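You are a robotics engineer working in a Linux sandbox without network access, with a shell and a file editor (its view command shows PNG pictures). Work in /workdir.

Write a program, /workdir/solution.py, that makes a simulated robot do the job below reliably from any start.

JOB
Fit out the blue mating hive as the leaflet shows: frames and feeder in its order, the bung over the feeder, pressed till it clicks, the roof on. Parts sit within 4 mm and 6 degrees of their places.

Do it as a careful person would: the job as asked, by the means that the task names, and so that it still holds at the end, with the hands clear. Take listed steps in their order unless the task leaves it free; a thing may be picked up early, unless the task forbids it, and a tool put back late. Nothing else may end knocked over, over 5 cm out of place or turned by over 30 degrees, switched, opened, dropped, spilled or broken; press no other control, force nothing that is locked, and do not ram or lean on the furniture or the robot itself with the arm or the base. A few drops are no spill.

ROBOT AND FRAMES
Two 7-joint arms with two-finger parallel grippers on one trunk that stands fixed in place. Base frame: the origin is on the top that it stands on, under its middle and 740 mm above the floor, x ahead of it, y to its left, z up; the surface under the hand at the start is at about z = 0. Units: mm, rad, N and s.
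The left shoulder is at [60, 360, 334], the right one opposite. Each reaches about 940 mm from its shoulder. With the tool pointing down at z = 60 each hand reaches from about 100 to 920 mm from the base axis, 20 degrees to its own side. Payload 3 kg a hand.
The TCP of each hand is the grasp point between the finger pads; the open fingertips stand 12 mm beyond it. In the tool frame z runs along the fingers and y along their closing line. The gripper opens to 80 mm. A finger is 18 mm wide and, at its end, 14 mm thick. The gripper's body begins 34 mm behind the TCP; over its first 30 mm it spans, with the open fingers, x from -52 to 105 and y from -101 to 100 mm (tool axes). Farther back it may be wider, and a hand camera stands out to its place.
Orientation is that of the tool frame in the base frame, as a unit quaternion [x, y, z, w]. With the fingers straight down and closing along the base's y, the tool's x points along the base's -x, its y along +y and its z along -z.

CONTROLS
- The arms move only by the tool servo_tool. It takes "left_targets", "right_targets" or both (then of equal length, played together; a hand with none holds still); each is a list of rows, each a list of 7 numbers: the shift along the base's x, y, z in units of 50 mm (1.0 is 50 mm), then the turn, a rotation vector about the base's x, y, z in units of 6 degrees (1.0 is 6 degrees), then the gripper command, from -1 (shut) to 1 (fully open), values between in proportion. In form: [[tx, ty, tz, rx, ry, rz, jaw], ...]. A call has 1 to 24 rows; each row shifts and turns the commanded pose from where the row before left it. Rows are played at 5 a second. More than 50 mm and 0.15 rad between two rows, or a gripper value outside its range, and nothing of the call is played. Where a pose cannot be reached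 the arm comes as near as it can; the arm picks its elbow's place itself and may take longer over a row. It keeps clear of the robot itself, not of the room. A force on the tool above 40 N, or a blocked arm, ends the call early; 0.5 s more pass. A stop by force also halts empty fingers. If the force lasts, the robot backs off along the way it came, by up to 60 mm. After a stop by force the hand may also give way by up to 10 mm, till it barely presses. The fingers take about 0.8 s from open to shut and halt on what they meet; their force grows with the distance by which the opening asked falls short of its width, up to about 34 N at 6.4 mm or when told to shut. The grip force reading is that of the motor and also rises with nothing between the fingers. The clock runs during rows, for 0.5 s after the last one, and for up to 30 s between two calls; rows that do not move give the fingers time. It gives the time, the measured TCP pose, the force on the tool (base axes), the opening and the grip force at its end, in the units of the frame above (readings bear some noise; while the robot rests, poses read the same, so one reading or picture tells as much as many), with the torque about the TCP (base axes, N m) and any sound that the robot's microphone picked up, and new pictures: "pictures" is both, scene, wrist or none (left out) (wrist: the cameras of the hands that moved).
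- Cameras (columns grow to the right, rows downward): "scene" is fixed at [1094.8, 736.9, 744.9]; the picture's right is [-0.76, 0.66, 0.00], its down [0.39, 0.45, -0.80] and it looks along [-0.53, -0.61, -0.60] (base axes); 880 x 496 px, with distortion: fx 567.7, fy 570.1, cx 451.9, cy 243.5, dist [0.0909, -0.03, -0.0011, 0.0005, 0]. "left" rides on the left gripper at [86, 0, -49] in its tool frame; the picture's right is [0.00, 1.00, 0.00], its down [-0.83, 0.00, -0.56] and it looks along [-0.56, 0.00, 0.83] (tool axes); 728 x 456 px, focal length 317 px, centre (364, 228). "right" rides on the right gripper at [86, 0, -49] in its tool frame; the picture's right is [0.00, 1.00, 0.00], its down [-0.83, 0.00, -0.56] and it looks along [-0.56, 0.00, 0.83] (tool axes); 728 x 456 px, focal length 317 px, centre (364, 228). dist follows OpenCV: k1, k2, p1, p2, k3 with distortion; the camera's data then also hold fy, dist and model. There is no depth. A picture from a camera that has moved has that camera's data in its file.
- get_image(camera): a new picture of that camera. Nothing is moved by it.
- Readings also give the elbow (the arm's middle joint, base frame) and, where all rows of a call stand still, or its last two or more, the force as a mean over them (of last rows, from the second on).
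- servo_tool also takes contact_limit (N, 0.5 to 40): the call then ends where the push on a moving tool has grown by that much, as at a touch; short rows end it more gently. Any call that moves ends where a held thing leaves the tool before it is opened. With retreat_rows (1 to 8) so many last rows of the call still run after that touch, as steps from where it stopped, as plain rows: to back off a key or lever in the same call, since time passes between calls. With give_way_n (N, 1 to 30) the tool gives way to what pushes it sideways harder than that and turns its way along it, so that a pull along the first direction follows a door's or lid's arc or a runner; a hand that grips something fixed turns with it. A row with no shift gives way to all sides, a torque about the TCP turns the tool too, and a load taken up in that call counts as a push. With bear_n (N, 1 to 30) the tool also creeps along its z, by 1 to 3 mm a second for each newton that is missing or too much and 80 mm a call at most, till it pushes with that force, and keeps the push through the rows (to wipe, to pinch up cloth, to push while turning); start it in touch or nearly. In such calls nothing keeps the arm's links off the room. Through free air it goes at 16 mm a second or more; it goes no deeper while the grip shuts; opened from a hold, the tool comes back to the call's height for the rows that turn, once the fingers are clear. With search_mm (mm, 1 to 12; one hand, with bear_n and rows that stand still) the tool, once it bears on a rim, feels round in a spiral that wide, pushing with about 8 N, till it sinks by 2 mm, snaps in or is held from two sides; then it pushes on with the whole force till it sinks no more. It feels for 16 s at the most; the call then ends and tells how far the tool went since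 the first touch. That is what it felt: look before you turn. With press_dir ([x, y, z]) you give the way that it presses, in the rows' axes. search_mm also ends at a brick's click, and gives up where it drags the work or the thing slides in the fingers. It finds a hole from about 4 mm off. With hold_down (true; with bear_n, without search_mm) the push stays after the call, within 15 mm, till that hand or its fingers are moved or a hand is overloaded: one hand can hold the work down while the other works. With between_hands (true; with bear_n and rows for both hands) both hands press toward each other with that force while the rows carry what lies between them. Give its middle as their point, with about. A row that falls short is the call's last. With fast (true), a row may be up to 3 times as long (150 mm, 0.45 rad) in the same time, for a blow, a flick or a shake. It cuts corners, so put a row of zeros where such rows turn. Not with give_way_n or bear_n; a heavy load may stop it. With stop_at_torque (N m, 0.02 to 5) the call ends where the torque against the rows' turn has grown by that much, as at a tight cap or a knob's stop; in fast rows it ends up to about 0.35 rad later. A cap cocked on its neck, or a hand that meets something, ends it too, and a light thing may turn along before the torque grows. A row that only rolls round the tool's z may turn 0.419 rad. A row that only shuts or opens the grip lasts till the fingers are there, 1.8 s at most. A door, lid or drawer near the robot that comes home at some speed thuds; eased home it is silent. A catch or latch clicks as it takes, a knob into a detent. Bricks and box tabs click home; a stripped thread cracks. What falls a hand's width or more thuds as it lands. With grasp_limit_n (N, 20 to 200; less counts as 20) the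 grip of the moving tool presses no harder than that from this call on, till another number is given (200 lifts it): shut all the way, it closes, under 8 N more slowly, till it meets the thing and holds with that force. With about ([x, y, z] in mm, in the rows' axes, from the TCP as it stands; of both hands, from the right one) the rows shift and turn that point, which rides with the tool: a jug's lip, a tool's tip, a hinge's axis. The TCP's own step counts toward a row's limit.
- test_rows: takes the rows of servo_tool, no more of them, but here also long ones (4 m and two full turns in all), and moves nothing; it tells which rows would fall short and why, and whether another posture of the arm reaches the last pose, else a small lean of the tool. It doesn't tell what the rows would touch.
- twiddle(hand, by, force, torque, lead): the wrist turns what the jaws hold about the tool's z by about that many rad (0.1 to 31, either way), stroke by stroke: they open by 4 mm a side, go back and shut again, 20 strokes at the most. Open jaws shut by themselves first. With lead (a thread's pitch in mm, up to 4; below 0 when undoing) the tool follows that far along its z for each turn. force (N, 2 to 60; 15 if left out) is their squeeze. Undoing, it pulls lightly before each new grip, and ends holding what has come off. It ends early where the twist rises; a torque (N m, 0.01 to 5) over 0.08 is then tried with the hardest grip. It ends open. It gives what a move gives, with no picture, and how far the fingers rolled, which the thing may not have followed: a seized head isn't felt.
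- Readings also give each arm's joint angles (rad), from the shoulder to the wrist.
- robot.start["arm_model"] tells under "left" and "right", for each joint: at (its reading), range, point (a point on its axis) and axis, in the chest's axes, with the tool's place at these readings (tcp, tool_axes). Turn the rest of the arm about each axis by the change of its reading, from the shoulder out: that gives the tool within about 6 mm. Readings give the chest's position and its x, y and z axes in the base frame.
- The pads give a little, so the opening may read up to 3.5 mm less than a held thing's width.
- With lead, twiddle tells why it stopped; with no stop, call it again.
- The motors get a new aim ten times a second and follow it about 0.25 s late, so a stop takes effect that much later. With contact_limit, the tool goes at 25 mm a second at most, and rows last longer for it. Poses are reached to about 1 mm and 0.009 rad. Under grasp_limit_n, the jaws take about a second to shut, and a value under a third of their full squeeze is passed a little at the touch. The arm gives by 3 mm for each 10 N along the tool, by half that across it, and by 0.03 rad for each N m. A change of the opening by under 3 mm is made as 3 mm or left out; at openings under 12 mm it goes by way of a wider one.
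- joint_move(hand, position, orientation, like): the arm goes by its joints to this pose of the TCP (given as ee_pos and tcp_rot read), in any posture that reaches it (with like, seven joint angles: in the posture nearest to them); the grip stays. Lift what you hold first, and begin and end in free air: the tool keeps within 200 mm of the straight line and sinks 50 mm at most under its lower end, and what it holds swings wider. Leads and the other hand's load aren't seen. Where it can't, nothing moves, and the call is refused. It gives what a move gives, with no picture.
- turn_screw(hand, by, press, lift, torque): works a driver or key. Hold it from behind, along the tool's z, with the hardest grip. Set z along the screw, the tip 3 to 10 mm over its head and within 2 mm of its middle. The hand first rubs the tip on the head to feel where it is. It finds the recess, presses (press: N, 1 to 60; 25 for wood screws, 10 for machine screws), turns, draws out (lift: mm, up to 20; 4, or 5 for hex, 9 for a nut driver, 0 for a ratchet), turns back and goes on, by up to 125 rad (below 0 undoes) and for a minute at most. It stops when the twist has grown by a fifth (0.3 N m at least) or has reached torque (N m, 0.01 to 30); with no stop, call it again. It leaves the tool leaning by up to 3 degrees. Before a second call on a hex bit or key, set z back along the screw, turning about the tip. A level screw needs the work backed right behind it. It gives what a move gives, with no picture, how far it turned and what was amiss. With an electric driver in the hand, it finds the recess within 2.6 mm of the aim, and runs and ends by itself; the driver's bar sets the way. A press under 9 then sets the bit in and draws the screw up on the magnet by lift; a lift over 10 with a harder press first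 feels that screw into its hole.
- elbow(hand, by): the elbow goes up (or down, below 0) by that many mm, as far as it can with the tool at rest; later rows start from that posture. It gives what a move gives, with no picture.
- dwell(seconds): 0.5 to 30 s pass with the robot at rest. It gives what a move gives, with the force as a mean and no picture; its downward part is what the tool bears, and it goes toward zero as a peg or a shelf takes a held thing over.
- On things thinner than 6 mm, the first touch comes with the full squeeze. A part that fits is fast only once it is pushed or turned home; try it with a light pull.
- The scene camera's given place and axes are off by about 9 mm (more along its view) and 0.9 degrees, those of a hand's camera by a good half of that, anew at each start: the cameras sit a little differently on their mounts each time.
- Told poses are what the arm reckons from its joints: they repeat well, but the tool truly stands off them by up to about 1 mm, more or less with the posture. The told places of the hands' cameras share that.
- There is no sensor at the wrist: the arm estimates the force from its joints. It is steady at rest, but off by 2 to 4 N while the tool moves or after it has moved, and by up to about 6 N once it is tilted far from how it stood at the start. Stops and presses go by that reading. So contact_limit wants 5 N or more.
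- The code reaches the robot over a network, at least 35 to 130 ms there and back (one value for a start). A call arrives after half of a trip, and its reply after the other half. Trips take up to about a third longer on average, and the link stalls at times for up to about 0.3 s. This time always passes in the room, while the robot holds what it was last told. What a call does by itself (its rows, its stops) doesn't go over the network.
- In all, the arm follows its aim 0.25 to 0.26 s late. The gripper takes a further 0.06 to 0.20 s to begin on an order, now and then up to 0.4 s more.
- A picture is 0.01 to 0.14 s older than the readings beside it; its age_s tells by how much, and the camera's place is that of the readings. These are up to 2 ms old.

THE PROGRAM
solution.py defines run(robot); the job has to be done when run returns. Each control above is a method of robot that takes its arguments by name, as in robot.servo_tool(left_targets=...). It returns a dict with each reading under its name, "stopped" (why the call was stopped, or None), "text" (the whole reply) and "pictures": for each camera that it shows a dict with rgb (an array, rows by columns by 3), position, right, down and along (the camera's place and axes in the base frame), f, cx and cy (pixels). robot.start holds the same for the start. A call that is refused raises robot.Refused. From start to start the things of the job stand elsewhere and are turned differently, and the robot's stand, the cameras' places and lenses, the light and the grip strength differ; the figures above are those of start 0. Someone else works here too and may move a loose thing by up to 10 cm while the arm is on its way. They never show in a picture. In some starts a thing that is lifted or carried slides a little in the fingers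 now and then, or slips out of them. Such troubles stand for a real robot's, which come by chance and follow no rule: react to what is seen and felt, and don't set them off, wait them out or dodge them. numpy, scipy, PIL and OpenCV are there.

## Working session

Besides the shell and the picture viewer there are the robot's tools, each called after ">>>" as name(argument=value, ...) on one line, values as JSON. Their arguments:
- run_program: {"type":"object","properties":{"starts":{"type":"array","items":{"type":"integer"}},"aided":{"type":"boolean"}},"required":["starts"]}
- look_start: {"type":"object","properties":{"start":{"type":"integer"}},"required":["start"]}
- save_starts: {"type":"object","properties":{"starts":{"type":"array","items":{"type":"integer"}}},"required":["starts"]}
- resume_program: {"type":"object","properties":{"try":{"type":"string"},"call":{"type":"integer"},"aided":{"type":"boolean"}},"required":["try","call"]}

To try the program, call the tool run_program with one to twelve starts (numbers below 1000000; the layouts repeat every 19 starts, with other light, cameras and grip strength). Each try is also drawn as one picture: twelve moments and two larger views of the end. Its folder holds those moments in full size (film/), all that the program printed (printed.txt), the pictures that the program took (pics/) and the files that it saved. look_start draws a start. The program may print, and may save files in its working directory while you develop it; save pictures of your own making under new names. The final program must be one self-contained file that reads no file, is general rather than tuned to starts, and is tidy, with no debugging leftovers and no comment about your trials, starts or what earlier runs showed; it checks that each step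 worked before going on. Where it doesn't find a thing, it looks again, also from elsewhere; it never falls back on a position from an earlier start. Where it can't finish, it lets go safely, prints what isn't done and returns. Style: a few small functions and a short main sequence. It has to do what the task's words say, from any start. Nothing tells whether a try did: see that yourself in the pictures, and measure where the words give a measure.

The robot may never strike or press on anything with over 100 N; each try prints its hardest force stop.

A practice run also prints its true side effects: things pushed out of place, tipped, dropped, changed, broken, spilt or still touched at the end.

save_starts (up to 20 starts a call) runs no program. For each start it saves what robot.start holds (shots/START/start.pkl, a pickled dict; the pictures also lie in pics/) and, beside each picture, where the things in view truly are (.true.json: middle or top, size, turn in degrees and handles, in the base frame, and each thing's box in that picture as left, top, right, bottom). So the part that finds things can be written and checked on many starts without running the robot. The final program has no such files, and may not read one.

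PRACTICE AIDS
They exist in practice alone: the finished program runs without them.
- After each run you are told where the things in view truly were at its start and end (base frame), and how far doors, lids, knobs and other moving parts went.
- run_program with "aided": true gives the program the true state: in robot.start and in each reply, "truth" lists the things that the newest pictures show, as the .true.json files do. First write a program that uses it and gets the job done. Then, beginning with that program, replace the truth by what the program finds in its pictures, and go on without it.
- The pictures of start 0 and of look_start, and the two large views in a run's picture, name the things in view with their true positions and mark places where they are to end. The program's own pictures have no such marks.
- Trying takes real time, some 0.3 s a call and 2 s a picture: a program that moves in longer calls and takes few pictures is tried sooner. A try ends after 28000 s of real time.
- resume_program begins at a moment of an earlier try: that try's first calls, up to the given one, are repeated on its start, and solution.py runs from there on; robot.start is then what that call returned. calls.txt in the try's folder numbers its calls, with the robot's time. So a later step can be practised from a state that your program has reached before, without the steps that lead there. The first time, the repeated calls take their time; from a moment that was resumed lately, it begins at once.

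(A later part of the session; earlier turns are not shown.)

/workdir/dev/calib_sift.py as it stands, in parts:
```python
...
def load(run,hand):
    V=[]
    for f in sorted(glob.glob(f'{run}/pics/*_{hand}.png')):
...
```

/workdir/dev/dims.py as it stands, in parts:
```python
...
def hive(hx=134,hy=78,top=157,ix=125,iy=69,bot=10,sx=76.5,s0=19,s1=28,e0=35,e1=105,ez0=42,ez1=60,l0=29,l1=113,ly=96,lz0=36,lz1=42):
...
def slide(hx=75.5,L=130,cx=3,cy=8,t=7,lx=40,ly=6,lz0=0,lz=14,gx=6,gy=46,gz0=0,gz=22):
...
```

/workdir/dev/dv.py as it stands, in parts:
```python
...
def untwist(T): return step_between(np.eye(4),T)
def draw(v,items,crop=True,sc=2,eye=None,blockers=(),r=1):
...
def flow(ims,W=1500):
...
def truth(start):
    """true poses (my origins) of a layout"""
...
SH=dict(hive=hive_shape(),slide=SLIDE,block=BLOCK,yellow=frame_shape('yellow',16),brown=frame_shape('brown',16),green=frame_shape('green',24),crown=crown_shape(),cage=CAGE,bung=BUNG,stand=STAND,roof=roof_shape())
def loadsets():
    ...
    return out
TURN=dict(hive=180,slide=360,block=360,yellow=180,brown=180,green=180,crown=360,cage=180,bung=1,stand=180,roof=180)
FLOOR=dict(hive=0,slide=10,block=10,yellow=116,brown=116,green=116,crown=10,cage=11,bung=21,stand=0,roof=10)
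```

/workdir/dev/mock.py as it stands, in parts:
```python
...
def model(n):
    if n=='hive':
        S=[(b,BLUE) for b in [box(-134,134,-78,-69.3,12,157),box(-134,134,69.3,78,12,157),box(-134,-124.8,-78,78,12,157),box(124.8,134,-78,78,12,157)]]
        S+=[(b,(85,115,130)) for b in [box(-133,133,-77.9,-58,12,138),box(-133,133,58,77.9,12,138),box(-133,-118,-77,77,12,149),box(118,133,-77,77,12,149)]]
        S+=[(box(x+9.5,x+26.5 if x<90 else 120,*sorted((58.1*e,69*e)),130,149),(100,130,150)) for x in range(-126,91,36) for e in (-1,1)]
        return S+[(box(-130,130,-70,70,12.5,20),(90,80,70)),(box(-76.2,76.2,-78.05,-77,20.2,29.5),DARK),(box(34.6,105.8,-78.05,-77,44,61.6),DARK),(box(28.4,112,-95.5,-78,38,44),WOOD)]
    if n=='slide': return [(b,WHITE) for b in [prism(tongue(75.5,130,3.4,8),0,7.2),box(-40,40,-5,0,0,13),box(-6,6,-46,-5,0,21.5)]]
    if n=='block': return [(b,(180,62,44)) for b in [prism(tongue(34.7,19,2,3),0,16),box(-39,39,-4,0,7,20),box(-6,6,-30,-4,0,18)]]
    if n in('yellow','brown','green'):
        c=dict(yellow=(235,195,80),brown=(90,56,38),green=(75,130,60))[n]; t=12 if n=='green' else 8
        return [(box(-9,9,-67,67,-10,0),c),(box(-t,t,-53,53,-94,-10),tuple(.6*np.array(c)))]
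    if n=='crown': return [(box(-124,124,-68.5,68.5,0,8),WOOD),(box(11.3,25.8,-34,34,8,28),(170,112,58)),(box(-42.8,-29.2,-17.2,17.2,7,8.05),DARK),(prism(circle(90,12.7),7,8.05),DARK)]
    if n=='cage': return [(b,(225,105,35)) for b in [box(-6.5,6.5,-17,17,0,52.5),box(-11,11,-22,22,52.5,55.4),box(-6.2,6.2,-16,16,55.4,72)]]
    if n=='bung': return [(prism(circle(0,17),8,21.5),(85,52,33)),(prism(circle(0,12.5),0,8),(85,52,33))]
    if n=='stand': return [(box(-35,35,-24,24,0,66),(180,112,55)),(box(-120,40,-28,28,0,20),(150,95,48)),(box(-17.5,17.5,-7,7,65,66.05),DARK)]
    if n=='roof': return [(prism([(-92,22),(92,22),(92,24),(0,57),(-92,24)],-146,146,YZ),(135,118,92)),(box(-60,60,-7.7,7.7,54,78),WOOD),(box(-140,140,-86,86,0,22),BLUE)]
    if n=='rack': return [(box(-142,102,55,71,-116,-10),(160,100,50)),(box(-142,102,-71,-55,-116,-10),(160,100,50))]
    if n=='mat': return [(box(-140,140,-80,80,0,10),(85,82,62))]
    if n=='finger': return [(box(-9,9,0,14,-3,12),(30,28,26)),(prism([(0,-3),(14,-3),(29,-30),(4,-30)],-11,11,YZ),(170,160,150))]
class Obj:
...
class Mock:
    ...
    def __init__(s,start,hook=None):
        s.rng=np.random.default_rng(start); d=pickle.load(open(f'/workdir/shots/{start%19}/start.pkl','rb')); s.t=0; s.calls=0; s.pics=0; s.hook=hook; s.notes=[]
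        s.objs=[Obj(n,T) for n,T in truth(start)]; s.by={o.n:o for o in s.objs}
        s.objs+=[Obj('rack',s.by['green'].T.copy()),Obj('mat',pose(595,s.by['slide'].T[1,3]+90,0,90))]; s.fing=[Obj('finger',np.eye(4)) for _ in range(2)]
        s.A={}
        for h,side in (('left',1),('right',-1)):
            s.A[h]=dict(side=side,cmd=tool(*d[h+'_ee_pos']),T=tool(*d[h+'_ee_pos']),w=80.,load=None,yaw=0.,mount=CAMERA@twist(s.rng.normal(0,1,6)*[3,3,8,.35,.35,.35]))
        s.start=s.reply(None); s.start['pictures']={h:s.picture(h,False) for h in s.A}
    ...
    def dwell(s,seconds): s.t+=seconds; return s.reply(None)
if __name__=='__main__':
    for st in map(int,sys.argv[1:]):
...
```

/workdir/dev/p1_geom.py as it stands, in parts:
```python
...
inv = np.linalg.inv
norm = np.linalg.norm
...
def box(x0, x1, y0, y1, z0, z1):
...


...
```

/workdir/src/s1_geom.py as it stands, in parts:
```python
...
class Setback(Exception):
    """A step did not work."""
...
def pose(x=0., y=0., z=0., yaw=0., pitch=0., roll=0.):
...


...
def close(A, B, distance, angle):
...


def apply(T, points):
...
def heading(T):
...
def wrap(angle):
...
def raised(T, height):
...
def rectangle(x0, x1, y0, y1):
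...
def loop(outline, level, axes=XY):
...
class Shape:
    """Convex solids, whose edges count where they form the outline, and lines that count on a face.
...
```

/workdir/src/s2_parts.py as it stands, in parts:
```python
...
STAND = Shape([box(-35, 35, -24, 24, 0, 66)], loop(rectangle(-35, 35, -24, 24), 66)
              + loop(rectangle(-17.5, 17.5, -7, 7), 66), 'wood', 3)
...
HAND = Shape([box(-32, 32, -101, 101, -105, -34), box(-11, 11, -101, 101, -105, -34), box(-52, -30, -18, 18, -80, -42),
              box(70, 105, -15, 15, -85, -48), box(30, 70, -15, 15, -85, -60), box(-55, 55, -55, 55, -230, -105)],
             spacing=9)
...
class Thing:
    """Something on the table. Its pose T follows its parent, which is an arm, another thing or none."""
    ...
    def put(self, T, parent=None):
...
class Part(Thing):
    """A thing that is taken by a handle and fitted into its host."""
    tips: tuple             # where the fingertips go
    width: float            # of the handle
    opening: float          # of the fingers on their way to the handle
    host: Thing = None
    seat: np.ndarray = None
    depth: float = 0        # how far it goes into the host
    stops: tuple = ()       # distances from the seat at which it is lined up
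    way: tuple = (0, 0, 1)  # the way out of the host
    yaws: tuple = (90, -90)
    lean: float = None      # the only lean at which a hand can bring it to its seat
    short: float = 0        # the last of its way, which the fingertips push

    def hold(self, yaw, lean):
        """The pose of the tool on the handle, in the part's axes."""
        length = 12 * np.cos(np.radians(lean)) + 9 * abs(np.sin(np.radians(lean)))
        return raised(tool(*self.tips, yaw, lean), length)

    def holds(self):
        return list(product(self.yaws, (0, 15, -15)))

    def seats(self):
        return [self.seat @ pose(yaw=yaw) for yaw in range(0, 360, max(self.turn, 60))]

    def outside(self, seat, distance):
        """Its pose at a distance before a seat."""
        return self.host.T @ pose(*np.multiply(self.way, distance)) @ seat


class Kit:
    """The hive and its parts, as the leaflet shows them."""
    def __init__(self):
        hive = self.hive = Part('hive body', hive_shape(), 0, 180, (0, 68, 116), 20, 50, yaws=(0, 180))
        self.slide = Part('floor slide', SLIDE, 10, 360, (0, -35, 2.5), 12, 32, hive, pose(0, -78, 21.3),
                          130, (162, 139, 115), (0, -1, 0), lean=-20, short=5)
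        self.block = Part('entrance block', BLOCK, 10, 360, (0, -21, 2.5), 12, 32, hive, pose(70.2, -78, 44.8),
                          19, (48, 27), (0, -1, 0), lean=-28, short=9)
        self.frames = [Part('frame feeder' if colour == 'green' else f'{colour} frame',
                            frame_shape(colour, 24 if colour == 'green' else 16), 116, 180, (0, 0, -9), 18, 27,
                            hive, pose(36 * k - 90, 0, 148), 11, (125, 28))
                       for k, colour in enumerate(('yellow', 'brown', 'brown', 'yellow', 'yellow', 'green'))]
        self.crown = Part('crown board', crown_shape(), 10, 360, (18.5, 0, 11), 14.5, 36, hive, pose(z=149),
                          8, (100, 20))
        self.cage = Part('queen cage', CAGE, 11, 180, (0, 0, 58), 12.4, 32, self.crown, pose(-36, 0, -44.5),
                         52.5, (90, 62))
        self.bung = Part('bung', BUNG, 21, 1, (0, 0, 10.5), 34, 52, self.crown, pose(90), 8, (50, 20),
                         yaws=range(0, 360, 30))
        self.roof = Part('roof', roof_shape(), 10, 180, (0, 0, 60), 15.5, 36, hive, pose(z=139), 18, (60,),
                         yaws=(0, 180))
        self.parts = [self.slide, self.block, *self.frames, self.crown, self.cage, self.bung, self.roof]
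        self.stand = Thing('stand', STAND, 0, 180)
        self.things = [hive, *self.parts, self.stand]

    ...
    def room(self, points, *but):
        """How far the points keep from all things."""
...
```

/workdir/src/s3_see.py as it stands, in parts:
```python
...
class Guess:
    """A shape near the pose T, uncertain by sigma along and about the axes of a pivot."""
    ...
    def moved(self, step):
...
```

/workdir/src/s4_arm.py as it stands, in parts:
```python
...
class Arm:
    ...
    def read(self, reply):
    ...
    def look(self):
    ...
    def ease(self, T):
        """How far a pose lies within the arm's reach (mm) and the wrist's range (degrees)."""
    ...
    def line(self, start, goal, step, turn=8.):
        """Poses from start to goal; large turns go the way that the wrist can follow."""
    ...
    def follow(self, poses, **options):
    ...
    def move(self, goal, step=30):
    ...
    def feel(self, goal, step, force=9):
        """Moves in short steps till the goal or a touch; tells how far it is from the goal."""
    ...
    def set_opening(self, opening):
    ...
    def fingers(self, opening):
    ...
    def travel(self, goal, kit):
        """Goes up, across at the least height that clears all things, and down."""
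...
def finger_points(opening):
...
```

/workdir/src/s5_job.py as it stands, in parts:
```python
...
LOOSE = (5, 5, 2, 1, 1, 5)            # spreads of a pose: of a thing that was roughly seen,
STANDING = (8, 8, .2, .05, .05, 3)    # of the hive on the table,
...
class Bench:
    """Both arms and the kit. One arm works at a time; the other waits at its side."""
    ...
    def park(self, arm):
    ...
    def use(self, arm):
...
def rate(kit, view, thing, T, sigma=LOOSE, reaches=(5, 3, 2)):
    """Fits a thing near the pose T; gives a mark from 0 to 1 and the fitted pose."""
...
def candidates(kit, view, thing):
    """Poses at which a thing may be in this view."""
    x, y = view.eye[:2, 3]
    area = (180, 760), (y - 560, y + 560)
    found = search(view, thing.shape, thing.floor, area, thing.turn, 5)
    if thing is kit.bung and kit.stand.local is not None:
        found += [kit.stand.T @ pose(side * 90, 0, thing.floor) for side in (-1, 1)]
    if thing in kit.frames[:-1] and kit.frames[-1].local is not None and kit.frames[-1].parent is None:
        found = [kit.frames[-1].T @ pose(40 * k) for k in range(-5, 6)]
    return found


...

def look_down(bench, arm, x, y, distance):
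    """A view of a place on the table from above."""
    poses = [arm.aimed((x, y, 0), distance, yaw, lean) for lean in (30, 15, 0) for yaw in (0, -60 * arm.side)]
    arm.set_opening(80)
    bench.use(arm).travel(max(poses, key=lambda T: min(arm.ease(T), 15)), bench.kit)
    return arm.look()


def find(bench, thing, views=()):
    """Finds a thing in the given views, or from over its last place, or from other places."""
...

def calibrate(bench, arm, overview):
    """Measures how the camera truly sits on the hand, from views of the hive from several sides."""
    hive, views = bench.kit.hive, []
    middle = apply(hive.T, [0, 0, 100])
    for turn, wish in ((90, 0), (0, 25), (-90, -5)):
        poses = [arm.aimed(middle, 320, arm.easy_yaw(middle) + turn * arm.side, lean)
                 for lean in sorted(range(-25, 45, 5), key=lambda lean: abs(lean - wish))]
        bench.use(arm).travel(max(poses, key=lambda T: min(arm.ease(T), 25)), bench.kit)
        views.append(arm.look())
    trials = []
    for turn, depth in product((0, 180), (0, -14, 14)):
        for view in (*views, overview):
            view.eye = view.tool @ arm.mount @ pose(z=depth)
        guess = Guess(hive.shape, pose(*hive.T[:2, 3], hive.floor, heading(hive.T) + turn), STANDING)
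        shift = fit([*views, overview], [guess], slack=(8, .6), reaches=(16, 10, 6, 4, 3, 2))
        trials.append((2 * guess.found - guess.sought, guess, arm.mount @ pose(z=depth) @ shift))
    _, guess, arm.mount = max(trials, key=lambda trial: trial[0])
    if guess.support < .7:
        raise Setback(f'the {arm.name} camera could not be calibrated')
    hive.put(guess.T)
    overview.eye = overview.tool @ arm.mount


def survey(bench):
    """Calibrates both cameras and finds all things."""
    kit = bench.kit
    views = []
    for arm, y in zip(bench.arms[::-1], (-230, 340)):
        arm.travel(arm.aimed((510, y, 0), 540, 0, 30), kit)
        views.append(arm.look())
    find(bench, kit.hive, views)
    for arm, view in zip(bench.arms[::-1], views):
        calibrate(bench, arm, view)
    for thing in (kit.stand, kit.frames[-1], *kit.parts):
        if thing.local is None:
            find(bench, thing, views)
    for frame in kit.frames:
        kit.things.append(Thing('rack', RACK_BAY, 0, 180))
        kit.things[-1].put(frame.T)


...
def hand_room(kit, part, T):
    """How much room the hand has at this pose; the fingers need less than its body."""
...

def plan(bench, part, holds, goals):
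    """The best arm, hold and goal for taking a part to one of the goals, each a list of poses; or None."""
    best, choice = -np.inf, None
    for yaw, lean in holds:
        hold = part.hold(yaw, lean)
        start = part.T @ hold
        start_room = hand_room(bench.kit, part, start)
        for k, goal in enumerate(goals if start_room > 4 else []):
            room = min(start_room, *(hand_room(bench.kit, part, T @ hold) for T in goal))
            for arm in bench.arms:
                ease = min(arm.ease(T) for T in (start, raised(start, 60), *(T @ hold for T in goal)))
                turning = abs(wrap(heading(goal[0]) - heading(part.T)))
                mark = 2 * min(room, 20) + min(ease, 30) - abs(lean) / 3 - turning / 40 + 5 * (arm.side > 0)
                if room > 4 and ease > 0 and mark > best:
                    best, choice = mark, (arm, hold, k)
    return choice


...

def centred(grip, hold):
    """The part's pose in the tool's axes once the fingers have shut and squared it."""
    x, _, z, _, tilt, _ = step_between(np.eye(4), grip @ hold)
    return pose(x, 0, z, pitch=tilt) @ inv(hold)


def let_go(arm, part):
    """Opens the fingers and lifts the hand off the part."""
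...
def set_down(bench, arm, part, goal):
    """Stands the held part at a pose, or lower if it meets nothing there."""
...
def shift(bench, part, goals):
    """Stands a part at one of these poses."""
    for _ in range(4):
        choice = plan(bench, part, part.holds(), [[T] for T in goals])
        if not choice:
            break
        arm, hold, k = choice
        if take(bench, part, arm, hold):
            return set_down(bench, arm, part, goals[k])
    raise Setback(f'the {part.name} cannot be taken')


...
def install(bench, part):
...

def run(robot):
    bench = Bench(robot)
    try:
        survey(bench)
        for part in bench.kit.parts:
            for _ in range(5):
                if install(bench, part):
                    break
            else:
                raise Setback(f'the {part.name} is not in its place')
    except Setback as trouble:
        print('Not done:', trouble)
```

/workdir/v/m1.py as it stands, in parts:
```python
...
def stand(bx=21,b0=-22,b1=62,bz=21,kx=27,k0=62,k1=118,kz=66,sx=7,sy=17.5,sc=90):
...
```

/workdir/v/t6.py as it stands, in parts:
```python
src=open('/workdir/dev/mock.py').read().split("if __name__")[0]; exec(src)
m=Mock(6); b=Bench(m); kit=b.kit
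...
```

View /workdir/v/a.png

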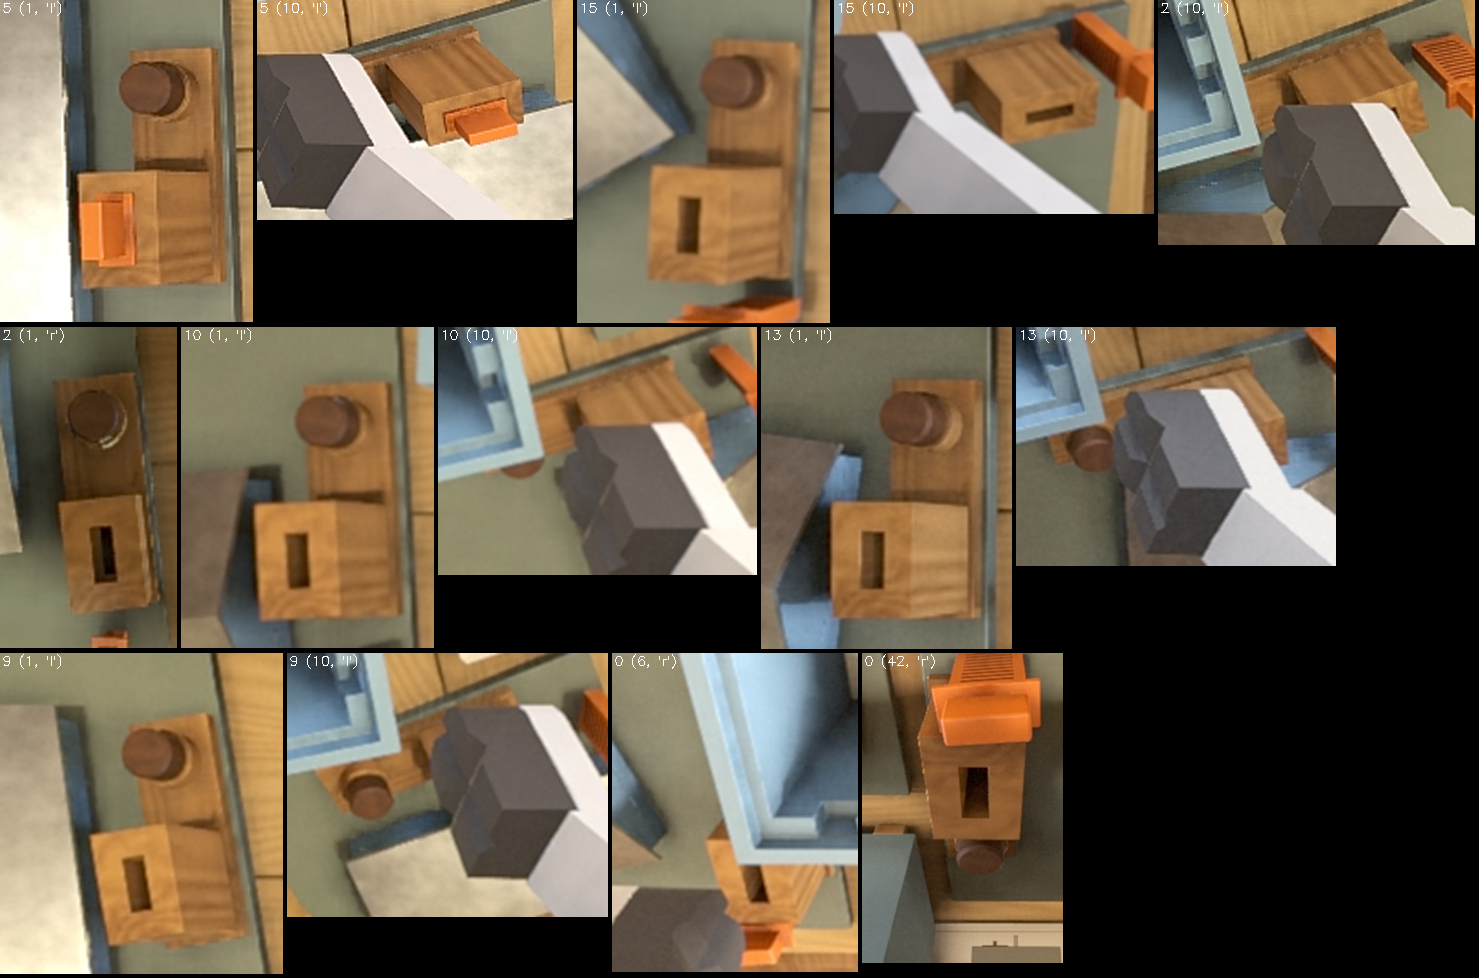

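```bash
cd /workdir && export OMP_NUM_THREADS=1 && cat > v/t8.py <<'E'
exec(open('dev/dv.py').read())
cv2.setNumThreads(1)
S=[(st,k,v) for st,k,v in loadsets() if (k==(1,'l') and st in(5,15,10,13,9)) or (st,k) in((2,(1,'r')),)]
def mk(x0,x1,w,z0,z1): return Shape([box(-35,35,-24,24,z1,66),box(x0,x1,-w,w,z0,z1)],loop(rectangle(-35,35,-24,24),66)+loop(rectangle(x0,x1,-w,w),z1),'wood',3)
def ev(sh,draw_=False):
    R=[];ims=[]
    for st,k,v in S:
        TT=dict(truth(st)); g=Guess(sh,TT['stand'],(5,5,2,1,1,5)); fit([v],[g],[(SH[n],TT[n]) for n in('roof','hive')],reaches=(5,3,2)); R.append(g.support)
        if draw_: ims.append(draw(v,[(sh,g.T)],sc=4))
    if draw_: cv2.imwrite('v/a.png',flow(ims))
    return np.array(R)
p=[-118,38,28,10,18]
for it in range(2):
  for i in range(5):
    best=max((ev(mk(*(p[:i]+[p[i]+d]+p[i+1:]))).mean(),d) for d in(-4,-2,-1,0,1,2,4)); p[i]+=best[1]
  print(p,best)
print(ev(mk(*p),True), ev(STAND))
E
python3 v/t8.py
```

```text
[-122, 39, 28, 10, 18] (np.float64(0.9026393936338671), 0)
[-121, 39, 28, 10, 18] (np.float64(0.9043647900383275), 0)
[0.93 0.85 0.92 0.92 0.9  0.9 ] [0.72 0.72 0.93 0.78 0.83 0.75]
```

View /workdir/v/a.png

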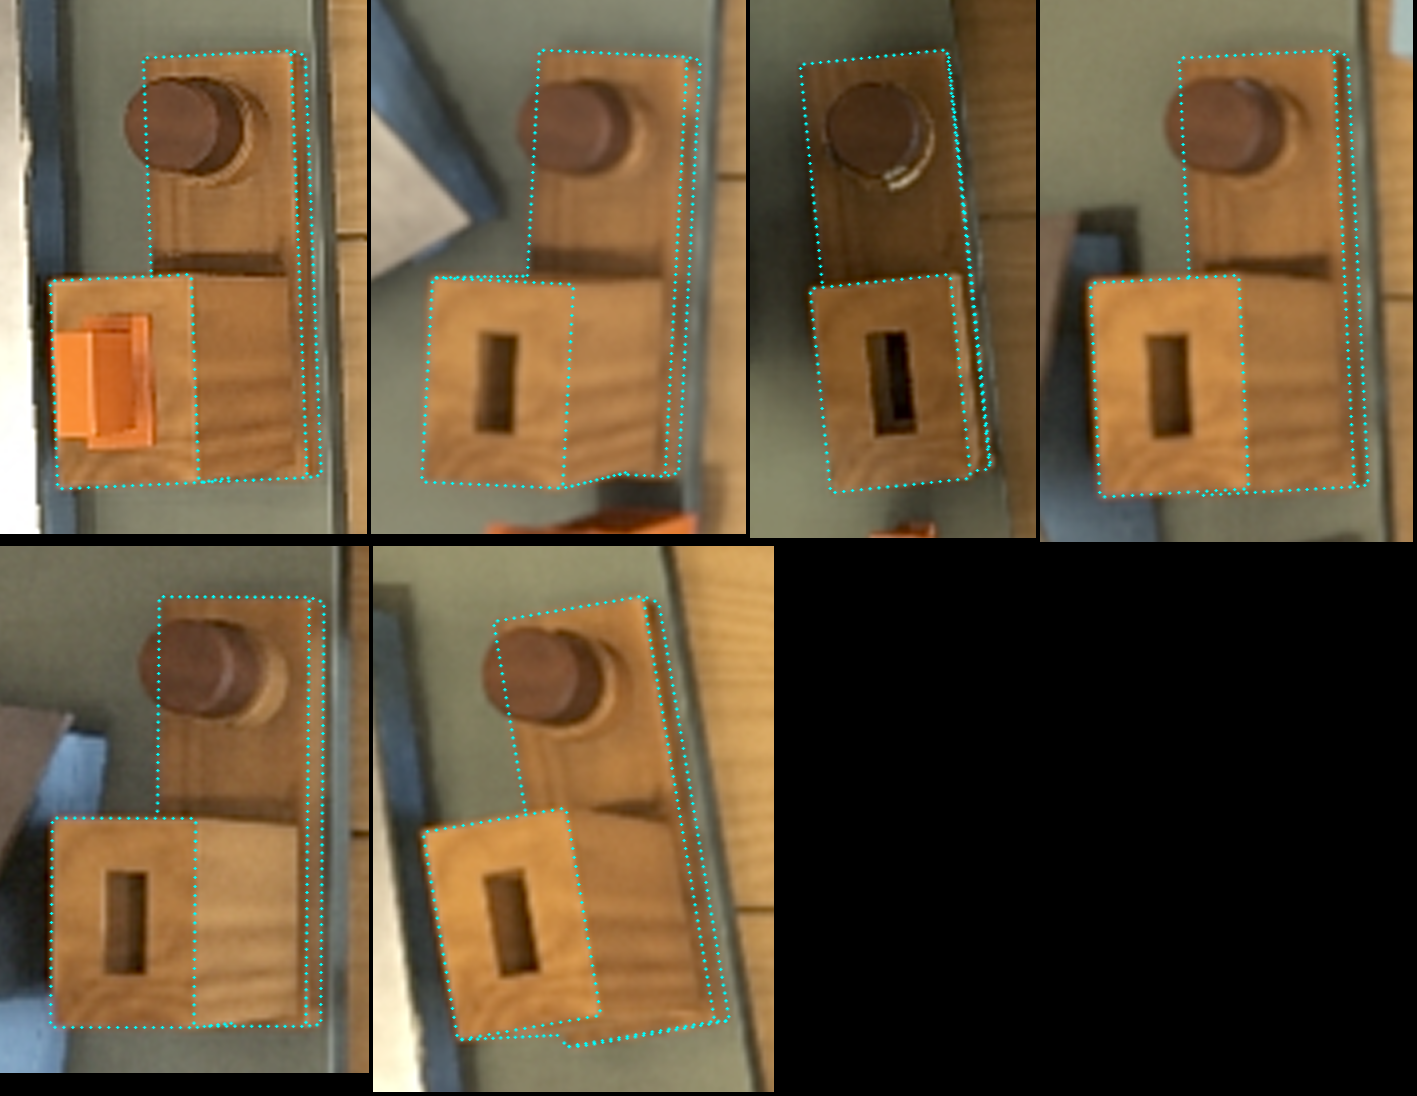

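```bash
cd /workdir && export OMP_NUM_THREADS=1 && python3 - <<'E'
s=open('src/s2_parts.py').read()
a=s.index("STAND = "); b=s.index("RACK_BAY")
s=s[:a]+"""STAND = Shape([box(-35, 35, -24, 24, 18, 66), box(-120, 40, -28, 28, 10, 18)],
              loop(rectangle(-35, 35, -24, 24), 66) + loop(rectangle(-120, 40, -28, 28), 18), 'wood', 3)
"""+s[b:]
s=s.replace("Thing('stand', STAND, 0, 180)","Thing('stand', STAND, 0, 360)")
open('src/s2_parts.py','w').write(s)
s=open('src/s5_job.py').read()
s=s.replace("found += [kit.stand.T @ pose(side * 90, 0, thing.floor) for side in (-1, 1)]","found.append(kit.stand.T @ pose(-90, 0, thing.floor))")
open('src/s5_job.py','w').write(s)
s=open('dev/dv.py').read().replace("stand=180","stand=360"); open('dev/dv.py','w').write(s)
s=open('dev/mock.py').read().replace("(box(-120,40,-28,28,0,20),(150,95,48)),","(box(-120,40,-28,28,10,18),(150,95,48)),(box(-135,135,-190,35,0,10),(85,82,62)),"); open('dev/mock.py','w').write(s)
E
cat > v/t9.py <<'E'
exec(open('dev/dv.py').read())
kit=Kit(); kit.hive.put(pose(395,200,0,90)); kit.slide.put(kit.slide.outside(kit.slide.seat,0))
for part in (kit.block,kit.slide):
  for lean in (-15,-20,-28,-35,-40,-45):
    hold=part.hold(90,lean); out=[]
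    for d in (48,9,5,0):
        T=part.outside(part.seat,d)@hold
        body,tips=apply(T,HAND.points),apply(T,finger_points(part.opening))
        out.append('%d: body %.1f tips %.1f z %.0f |'%(d,kit.room(body,part),kit.room(tips,part),body[:,2].min()))
    print(part.name,lean,*out)
E
python3 v/t9.py
```

```text
entrance block -15 48: body 29.6 tips 30.0 z 80 | 9: body -9.4 tips 7.2 z 80 | 5: body -9.0 tips 5.6 z 80 | 0: body -7.0 tips 5.6 z 80 |
entrance block -20 48: body 30.0 tips 30.0 z 71 | 9: body -4.5 tips 8.4 z 71 | 5: body -8.5 tips 6.4 z 71 | 0: body -8.3 tips 5.0 z 71 |
entrance block -28 48: body 30.0 tips 30.0 z 55 | 9: body 3.8 tips 7.5 z 55 | 5: body -0.2 tips 7.5 z 55 | 0: body -5.2 tips 4.7 z 55 |
entrance block -35 48: body 30.0 tips 30.0 z 41 | 9: body 11.5 tips 8.5 z 41 | 5: body 7.5 tips 6.5 z 41 | 0: body 2.5 tips 4.0 z 41 |
entrance block -40 48: body 30.0 tips 30.0 z 32 | 9: body 17.2 tips 9.1 z 32 | 5: body 13.2 tips 5.4 z 32 | 0: body 8.2 tips 3.3 z 32 |
entrance block -45 48: body 30.0 tips 30.0 z 22 | 9: body 22.9 tips 8.3 z 22 | 5: body 18.9 tips 5.4 z 22 | 0: body 13.9 tips 3.3 z 22 |
floor slide -15 48: body 30.0 tips 30.0 z 57 | 9: body 4.6 tips 14.7 z 57 | 5: body 0.6 tips 10.7 z 57 | 0: body -4.4 tips 5.7 z 57 |
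floor slide -20 48: body 30.0 tips 30.0 z 47 | 9: body 9.5 tips 13.9 z 47 | 5: body 5.5 tips 9.9 z 47 | 0: body 0.5 tips 4.9 z 47 |
floor slide -28 48: body 30.0 tips 30.0 z 32 | 9: body 17.8 tips 12.9 z 32 | 5: body 13.8 tips 8.9 z 32 | 0: body 8.8 tips 3.9 z 32 |
floor slide -35 48: body 30.0 tips 30.0 z 18 | 9: body 25.5 tips 12.2 z 18 | 5: body 21.5 tips 8.2 z 18 | 0: body 16.5 tips 3.2 z 18 |
floor slide -40 48: body 30.0 tips 30.0 z 8 | 9: body 30.0 tips 11.9 z 8 | 5: body 27.2 tips 7.9 z 8 | 0: body 22.2 tips 2.9 z 8 |
floor slide -45 48: body 30.0 tips 30.0 z -2 | 9: body 30.0 tips 11.7 z -2 | 5: body 30.0 tips 7.7 z -2 | 0: body 27.9 tips 2.7 z -2 |
```

```bash
cd /workdir && export OMP_NUM_THREADS=1 && sed -i 's/lean=-28, short=9)/lean=-28, short=11)/' src/s2_parts.py && timeout 500 python3 dev/mock.py 1 0 2>&1 | cut -c1-150 | head -90
```

```text
== start 1
   MOCK t=45 grip left block [ 1.8 -0.4  4.5] [-6. -0.  0.]
   MOCK t=52 down block [566. 439.  17.] 90 drop -1.3
   MOCK t=61 grip left slide [ 5.1 -0.3  2.4] [-96.  -0.  -0.]
   MOCK t=71 down slide [616. 198.   9.] 92 drop -1.1
   MOCK t=81 grip left slide [-3.4 -0.5  6.5] [-178.  -20.    0.]
   MOCK t=97 seat slide 0.0 [-0.5 -4.2 -0.2  0.1 -0.   0. ]
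   MOCK t=111 grip left block [ 1.7 -0.4  7.6] [180. -28.  -0.]
   MOCK t=120 seat block 70.2 [  0.1 -10.    0.1   0.1  -0.1  -0.1]
   MOCK t=137 grip left yellow [-0.  -0.2  7.6] [-3.  0. -0.]
   MOCK t=149 seat yellow -90.0 [ 0.2 -0.1 -1.  -0.2 -0.  -0.1]
   MOCK t=159 grip left brown [-0.5 -0.1  7.3] [-3. -0.  0.]
   MOCK t=171 seat brown -54.0 [ 0.2 -0.2 -1.4 -0.1  0.   0.1]
   MOCK t=180 grip left brown [-1.3  0.1  8. ] [-3. -0.  0.]
   MOCK t=191 seat brown -18.0 [-0.1 -0.2 -1.3  0.2  0.2  0.1]
   MOCK t=200 grip left yellow [-0.1 -0.2  6.8] [-3.  0.  0.]
   MOCK t=212 seat yellow 18.0 [ 0.1 -0.3 -0.9 -0.2  0.   0.1]
   MOCK t=221 grip left yellow [-0.3 -0.3  7.2] [-3. -0.  0.]
   MOCK t=232 seat yellow 54.0 [-0.   0.1 -1.5  0.1  0.1 -0.1]
   MOCK t=241 grip left green [-0.2 -0.2  7.3] [-3.  0.  0.]
   MOCK t=252 seat green 90.0 [ 0.2 -0.3 -1.2  0.   0.1 -0. ]
   MOCK t=262 grip left crown [-1.3 -0.2  4.8] [-3. 15.  0.]
   MOCK t=273 seat crown 0.0 [ 0.3 -0.6 -0.5  0.  -0.1  0.3]
   MOCK t=282 grip left cage [0.1 0.1 5.4] [-38.   0.   0.]
   MOCK t=294 seat cage -36.0 [ 0.1 -1.4 -0.6 -0.1  0.1 -0.1]
   MOCK t=306 grip left bung [-0.3  0.   7.4] [155.  -0.  -0.]
   MOCK t=318 seat bung 90.0 [ 0.6 -0.1 -1.8 -0.   0.3 31.4]
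   MOCK t=328 grip left roof [ 1.4 -0.2  5.7] [-41. -15.   0.]
   MOCK t=340 seat roof 0.0 [ 0.1  0.2 -1.2  0.  -0.2  0.1]
END 1 sim 341 calls 169 pics 59 real 20 seated 12 warn 0
== start 0
   MOCK t=48 grip left slide [ 5.8 -0.   3.3] [173. -15.  -0.]
   MOCK t=60 down slide [634.  -4.   9.] 90 drop -1.2
   MOCK t=71 grip left slide [-2.9  0.3  6.2] [180. -20.   0.]
   MOCK t=86 seat slide 0.0 [-0.5 -4.3  0.5  0.   0.  -0.1]
   MOCK t=108 grip right block [ 1.9 -0.4  7.6] [ 91. -28.  -0.]
   MOCK t=119 seat block 70.2 [ -0.3 -10.    0.    0.2  -0.1   0.1]
   MOCK t=140 grip left yellow [0.  0.2 7.2] [-172.   -0.    0.]
   MOCK t=152 seat yellow -90.0 [-0.8  0.  -1.1  0.2  0.1 -0. ]
Not done: the brown frame cannot be taken
END 0 sim 153 calls 65 pics 23 real 13 seated 3 warn 0
```

```bash
cd /workdir && export OMP_NUM_THREADS=1 && cat > v/t5.py <<'E'
src=open('/workdir/dev/mock.py').read().split("if __name__")[0]; exec(src)
for st in map(int,sys.argv[1:]):
    m=Mock(st); b=Bench(m)
    try: survey(b)
    except Setback as e: print(e)
    k=b.kit; out=[]
    for t in k.things[:14]:
        if t.local is None: continue
        o=min((o for o in m.objs if o.n in SH),key=lambda o:norm((o.T-t.T)[:3,3])); e=untwist(inv(o.T)@t.T)
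        if norm(e[:3])>2.5 or o.n not in t.name.replace('frame feeder','green'): out.append(f'{t.name}~{o.n} {e.round(0)}')
    print(st,'t %.0f pics %d'%(m.t,m.pics),[round(norm(untwist(inv(m.A[a.name]['mount'])@a.mount)[:3]),1) for a in b.arms],*out)
E
python3 v/t5.py $(seq 0 18)
```

```text
0 t 37 pics 9 [np.float64(0.3), np.float64(0.1)]
1 t 37 pics 9 [np.float64(0.2), np.float64(0.2)]
2 t 37 pics 9 [np.float64(0.1), np.float64(0.3)]
3 t 32 pics 8 [np.float64(0.2), np.float64(0.4)] floor slide~slide [-1. -2. -2.  2.  0. -0.] crown board~crown [ 2. -2. -3.  0. -0.  0.]
the crown board is not to be seen
4 t 83 pics 19 [np.float64(0.3), np.float64(0.2)]
   MOCK t=17 !!arms near
5 t 37 pics 9 [np.float64(0.2), np.float64(0.1)] queen cage~cage [-3. -1. -3.  0. -0. -1.]
6 t 40 pics 10 [np.float64(0.3), np.float64(0.0)] queen cage~cage [-3. -0. -3.  0. -0. -0.]
7 t 46 pics 11 [np.float64(0.1), np.float64(0.2)] crown board~crown [ 1. -2. -3.  0. -0.  0.]
8 t 54 pics 13 [np.float64(0.2), np.float64(0.1)]
9 t 36 pics 9 [np.float64(0.1), np.float64(0.1)] floor slide~slide [-1. -2. -2.  1. -0. -0.]
10 t 32 pics 8 [np.float64(0.1), np.float64(0.0)] crown board~crown [ 1. -1. -2.  0.  0.  0.]
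11 t 40 pics 10 [np.float64(0.1), np.float64(0.1)] crown board~crown [-1. -1. -3.  0.  0. -0.]
12 t 37 pics 9 [np.float64(0.2), np.float64(0.2)]
13 t 37 pics 9 [np.float64(0.2), np.float64(0.1)]
14 t 54 pics 13 [np.float64(0.3), np.float64(0.3)]
   MOCK t=16 !!arms near
the crown board is not to be seen
15 t 59 pics 14 [np.float64(0.1), np.float64(0.2)]
16 t 37 pics 9 [np.float64(0.1), np.float64(0.2)] queen cage~cage [ 0. -1. -3.  0. -0.  0.]
17 t 37 pics 9 [np.float64(0.4), np.float64(0.2)]
18 t 32 pics 8 [np.float64(0.3), np.float64(0.2)] crown board~crown [ 1. -2. -3.  0. -0.  0.] queen cage~cage [-3. -1. -3. -0. -0. -0.]
```

```bash
cd /workdir && export OMP_NUM_THREADS=1 && python3 - <<'E'
s=open('dev/mock.py').read()
s=s.replace("Obj('mat',pose(595,s.by['slide'].T[1,3]+90,0,90))]","Obj('mat',pose(595,s.by['slide'].T[1,3]+90,0,90)),Obj('mat',s.by['crown'].T@pose(-30,10,-10))]")
open('dev/mock.py','w').write(s)
E
cat > v/t9.py <<'E'
src=open('/workdir/dev/mock.py').read().split("if __name__")[0]; exec(src)
m=Mock(0); b=Bench(m); survey(b); kit=b.kit
for p in kit.parts[:3]: p.put(p.outside(p.seat,0),p.host)
part=kit.frames[1]; print(untwist(part.T))
for yaw,lean in part.holds():
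    hold=part.hold(yaw,lean)
    for T in (part.T,part.outside(part.seat,0)):
        T=T@hold; body,tips=apply(T,HAND.points),apply(T,finger_points(part.opening))
        print(yaw,lean,'body %.1f tips %.1f'%(kit.room(body,part),kit.room(tips,part)),[round(a.ease(T)) for a in b.arms],[(t.name,round(t.shape.gap(t.T,tips),1)) for t in kit.things if t is not part and t.shape.gap(t.T,tips)<5])
E
python3 v/t9.py
```

```text
[440.86 214.67 115.75   0.11   0.05  97.95]
90 0 body -3.3 tips 3.6 [46, 66] [('yellow frame', np.float64(3.6))]
90 0 body 28.0 tips -0.5 [68, 58] [('yellow frame', np.float64(-0.5))]
90 15 body -4.5 tips 3.6 [46, 66] [('yellow frame', np.float64(3.6))]
90 15 body 20.5 tips -0.5 [68, 58] [('yellow frame', np.float64(-0.5))]
90 -15 body -3.3 tips 3.6 [46, 66] [('yellow frame', np.float64(3.6))]
90 -15 body 19.6 tips -0.5 [68, 58] [('yellow frame', np.float64(-0.5))]
-90 0 body -3.3 tips 3.6 [78, 58] [('yellow frame', np.float64(3.6))]
-90 0 body 28.0 tips -0.5 [56, 66] [('yellow frame', np.float64(-0.5))]
-90 15 body -3.3 tips 3.6 [78, 58] [('yellow frame', np.float64(3.6))]
-90 15 body 20.5 tips -0.5 [56, 66] [('yellow frame', np.float64(-0.5))]
-90 -15 body -4.5 tips 3.6 [78, 58] [('yellow frame', np.float64(3.6))]
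-90 -15 body 19.6 tips -0.5 [56, 66] [('yellow frame', np.float64(-0.5))]
```

```bash
cd /workdir && export OMP_NUM_THREADS=1 && python3 - <<'E'
s=open('src/s2_parts.py').read()
s=s.replace("""    short: float = 0        # the last of its way, which the fingertips push
""","""    short: float = 0        # the last of its way, which the fingertips push
    cants: tuple = (0,)     # sideways tilts of the hand that it follows when it is gripped
""")
s=s.replace("116, 180, (0, 0, -9), 18, 27,\n                            hive, pose(36 * k - 90, 0, 148), 11, (125, 28))","116, 180, (0, 0, -8), 18, 27,\n                            hive, pose(36 * k - 90, 0, 148), 11, (125, 28), cants=(0, 5, -5, 10, -10))")
open('src/s2_parts.py','w').write(s)
s=open('src/s5_job.py').read()
a=s.index("def plan("); b=s.index("def centred(")
s=s[:a]+'''def canted(angle):
    """A sideways tilt of the tool about its pads."""
    return pose(z=8) @ pose(roll=angle) @ pose(z=-8)


def plan(bench, part, holds, goals):
    """The best arm, hold, cant and goal for taking a part to one of the goals, each a list of poses; or None."""
    best, choice = -np.inf, None
    for yaw, lean in holds:
        hold = part.hold(yaw, lean)
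        rooms = {cant: hand_room(bench.kit, part, part.T @ hold @ canted(cant)) for cant in part.cants}
        cant = max(rooms, key=lambda cant: min(rooms[cant], 7) - abs(cant) / 20)
        start = part.T @ hold @ canted(cant)
        for k, goal in enumerate(goals if rooms[cant] > 3 else []):
            room = min(rooms[cant], *(hand_room(bench.kit, part, T @ hold) for T in goal))
            for arm in bench.arms:
                ease = min(arm.ease(T) for T in (start, raised(start, 60), *(T @ hold for T in goal)))
                turning = abs(wrap(heading(goal[0]) - heading(part.T)))
                mark = 2 * min(room, 20) + min(ease, 30) - abs(lean) / 3 - turning / 40 + 5 * (arm.side > 0)
                if room > 3 and ease > 0 and mark > best:
                    best, choice = mark, (arm, hold, canted(cant), k)
    return choice


def take(bench, part, arm, hold, cant):
    """Looks at the part from close by and takes it; tells False where it has been moved."""
    kit = bench.kit
    arm.set_opening(part.opening)
    bench.use(arm).travel(raised(part.T @ hold @ cant, 60), kit)
    view, expected = arm.look(), part.T
    mark, T = max((rate(kit, view, part, expected, LOOSE, reaches) for reaches in ((8, 5, 3, 2), (20, 12, 8, 5, 3, 2))),
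                  key=lambda m: m[0])
    if mark < .5:
        find(bench, part, [view])
    else:
        part.put(T)
    if mark < .5 or not close(expected, part.T, 12, 8):
        return False
    if part.turn == 1:
        part.put(pose(*T[:3, 3], heading(expected)))
    part.home = part.T
    grasp = part.T @ hold @ cant
    arm.move(raised(grasp, 35))
    if arm.feel(grasp, 5) > 3:
        arm.move(raised(arm.T, 50))
        raise Setback(f'something is in the way of the {part.name}')
    arm.fingers(0)
    if abs(arm.opening - part.width + .5) > 2:
        let_go(arm, part)
        raise Setback(f'the fingers missed the {part.name}')
    arm.load = part
    part.put(arm.T @ centred(inv(arm.T @ inv(cant)) @ part.T, hold), arm)
    arm.follow([raised(arm.T, 6), raised(arm.T, 14), raised(arm.T @ inv(cant), 22)] if not close(cant, np.eye(4), .1, .1) else [raised(arm.T, 6), raised(arm.T, 18)])
    return True


'''+s[b:]
s=s.replace("arm.follow([raised(arm.T, 6), raised(arm.T, 14), raised(arm.T @ inv(cant), 22)] if not close(cant, np.eye(4), .1, .1) else [raised(arm.T, 6), raised(arm.T, 18)])","arm.follow([raised(arm.T, 5), *arm.line(raised(arm.T, 10), raised(arm.T @ inv(cant), 24), 15, 6)])")
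s=s.replace("""        arm, hold, k = choice
        if take(bench, part, arm, hold):""","""        arm, hold, cant, k = choice
        if take(bench, part, arm, hold, cant):""")
s=s.replace("""    arm, hold, k = choice
    if not take(bench, part, arm, hold):""","""    arm, hold, cant, k = choice
    if part is kit.roof:
        refresh(bench, arm, kit.hive)
    if not take(bench, part, arm, hold, cant):""")
s=s.replace('''def calibrate(bench''','''def refresh(bench, arm, thing):
    """Measures a thing anew with this arm's camera."""
    mark, T = rate(bench.kit, look_down(bench, arm, *thing.T[:2, 3], 400), thing, thing.T, STANDING, (12, 8, 5, 3, 2))
    if mark > .5:
        thing.put(T, thing.parent)
    else:
        find(bench, thing)


def calibrate(bench''')
s=s.replace("def look_down(bench, arm, x, y, distance):","def look_down(bench, arm, x, y, distance):")
a=s.index("def run(")
s=s[:a]+'''def attempt(bench, part):
    """Installs a part; after a setback it looks for the part again and starts anew."""
    for _ in range(5):
        try:
            if install(bench, part):
                return
        except Setback as trouble:
            print(f'Trying again: {trouble}.')
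            put_back(bench)
            find(bench, part)
    raise Setback(f'the {part.name} would not go into its place')


def put_back(bench):
    for arm in bench.arms:
        if arm.load:
            set_down(bench, arm, arm.load, arm.load.home)


def run(robot):
    bench = Bench(robot)
    to_do = list(bench.kit.parts)
    try:
        survey(bench)
        while to_do:
            attempt(bench, to_do[0])
            to_do.pop(0)
    except Setback as trouble:
        print(f'Stopped, as {trouble}. Not fitted:', ', '.join(part.name for part in to_do))
    for arm in bench.arms:
        bench.park(arm)
'''
open('src/s5_job.py','w').write(s)
E
(timeout 570 python3 dev/mock.py 0 2 3 4 5 6 7 8 9 > v/m1.txt 2>&1 &  timeout 570 python3 dev/mock.py 10 11 12 13 14 15 16 17 18 > v/m2.txt 2>&1; wait); cat v/m1.txt v/m2.txt | grep -v -e ' grip ' -e ' seat ' -e ' down ' -e '== start' | cut -c1-170
```

```text
END 0 sim 367 calls 178 pics 58 real 20 seated 12 warn 0
END 2 sim 373 calls 186 pics 59 real 20 seated 12 warn 0
   MOCK t=68 !!load hits slide mat
END 3 sim 358 calls 183 pics 59 real 22 seated 12 warn 1
   MOCK t=72 !!load hits block crown
   MOCK t=72 !!hand hits crown
   MOCK t=73 !!load hits block crown
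   MOCK t=73 !!hand hits crown
Trying again: the crown board cannot be taken.
Trying again: the crown board cannot be taken.
Trying again: the crown board cannot be taken.
Trying again: the crown board cannot be taken.
Trying again: the crown board cannot be taken.
Stopped, as the crown board would not go into its place. Not fitted: crown board, queen cage, bung, roof
END 4 sim 296 calls 147 pics 53 real 20 seated 8 warn 4
   MOCK t=17 !!arms near
   MOCK t=46 !!hand hits hive
Trying again: the fingers missed the hive body.
Trying again: the fingers missed the hive body.
Trying again: the fingers missed the hive body.
Trying again: the fingers missed the hive body.
Trying again: the fingers missed the hive body.
Stopped, as the floor slide would not go into its place. Not fitted: floor slide, entrance block, yellow frame, brown frame, brown frame, yellow frame, yellow frame, fram
END 5 sim 149 calls 56 pics 18 real 13 seated 0 warn 2
END 6 sim 361 calls 184 pics 59 real 21 seated 12 warn 0
END 7 sim 357 calls 179 pics 61 real 22 seated 12 warn 0
END 8 sim 379 calls 192 pics 60 real 21 seated 12 warn 0
END 9 sim 343 calls 175 pics 58 real 21 seated 12 warn 0
END 10 sim 358 calls 184 pics 59 real 20 seated 12 warn 0
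END 11 sim 367 calls 186 pics 59 real 21 seated 12 warn 0
Stopped, as the entrance block would not go into its place. Not fitted: entrance block, yellow frame, brown frame, brown frame, yellow frame, yellow frame, frame feeder, 
END 12 sim 184 calls 91 pics 20 real 13 seated 1 warn 0
END 13 sim 391 calls 195 pics 61 real 22 seated 12 warn 0
END 14 sim 357 calls 183 pics 59 real 20 seated 12 warn 0
   MOCK t=16 !!arms near
   MOCK t=46 !!hand hits hive
Trying again: the fingers missed the hive body.
Trying again: the fingers missed the hive body.
Trying again: the fingers missed the hive body.
Trying again: the fingers missed the hive body.
Trying again: the fingers missed the hive body.
Stopped, as the floor slide would not go into its place. Not fitted: floor slide, entrance block, yellow frame, brown frame, brown frame, yellow frame, yellow frame, fram
END 15 sim 153 calls 56 pics 18 real 13 seated 0 warn 2
END 16 sim 373 calls 187 pics 59 real 21 seated 12 warn 0
END 17 sim 375 calls 186 pics 59 real 21 seated 12 warn 0
   MOCK t=46 !!hand hits hive
Trying again: the fingers missed the hive body.
Trying again: the fingers missed the hive body.
Trying again: the fingers missed the hive body.
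Trying again: the fingers missed the hive body.
   MOCK t=140 !!hand hits hive
Stopped, as the floor slide would not go into its place. Not fitted: floor slide, entrance block, yellow frame, brown frame, brown frame, yellow frame, yellow frame, fram
END 18 sim 198 calls 78 pics 20 real 15 seated 0 warn 2
```

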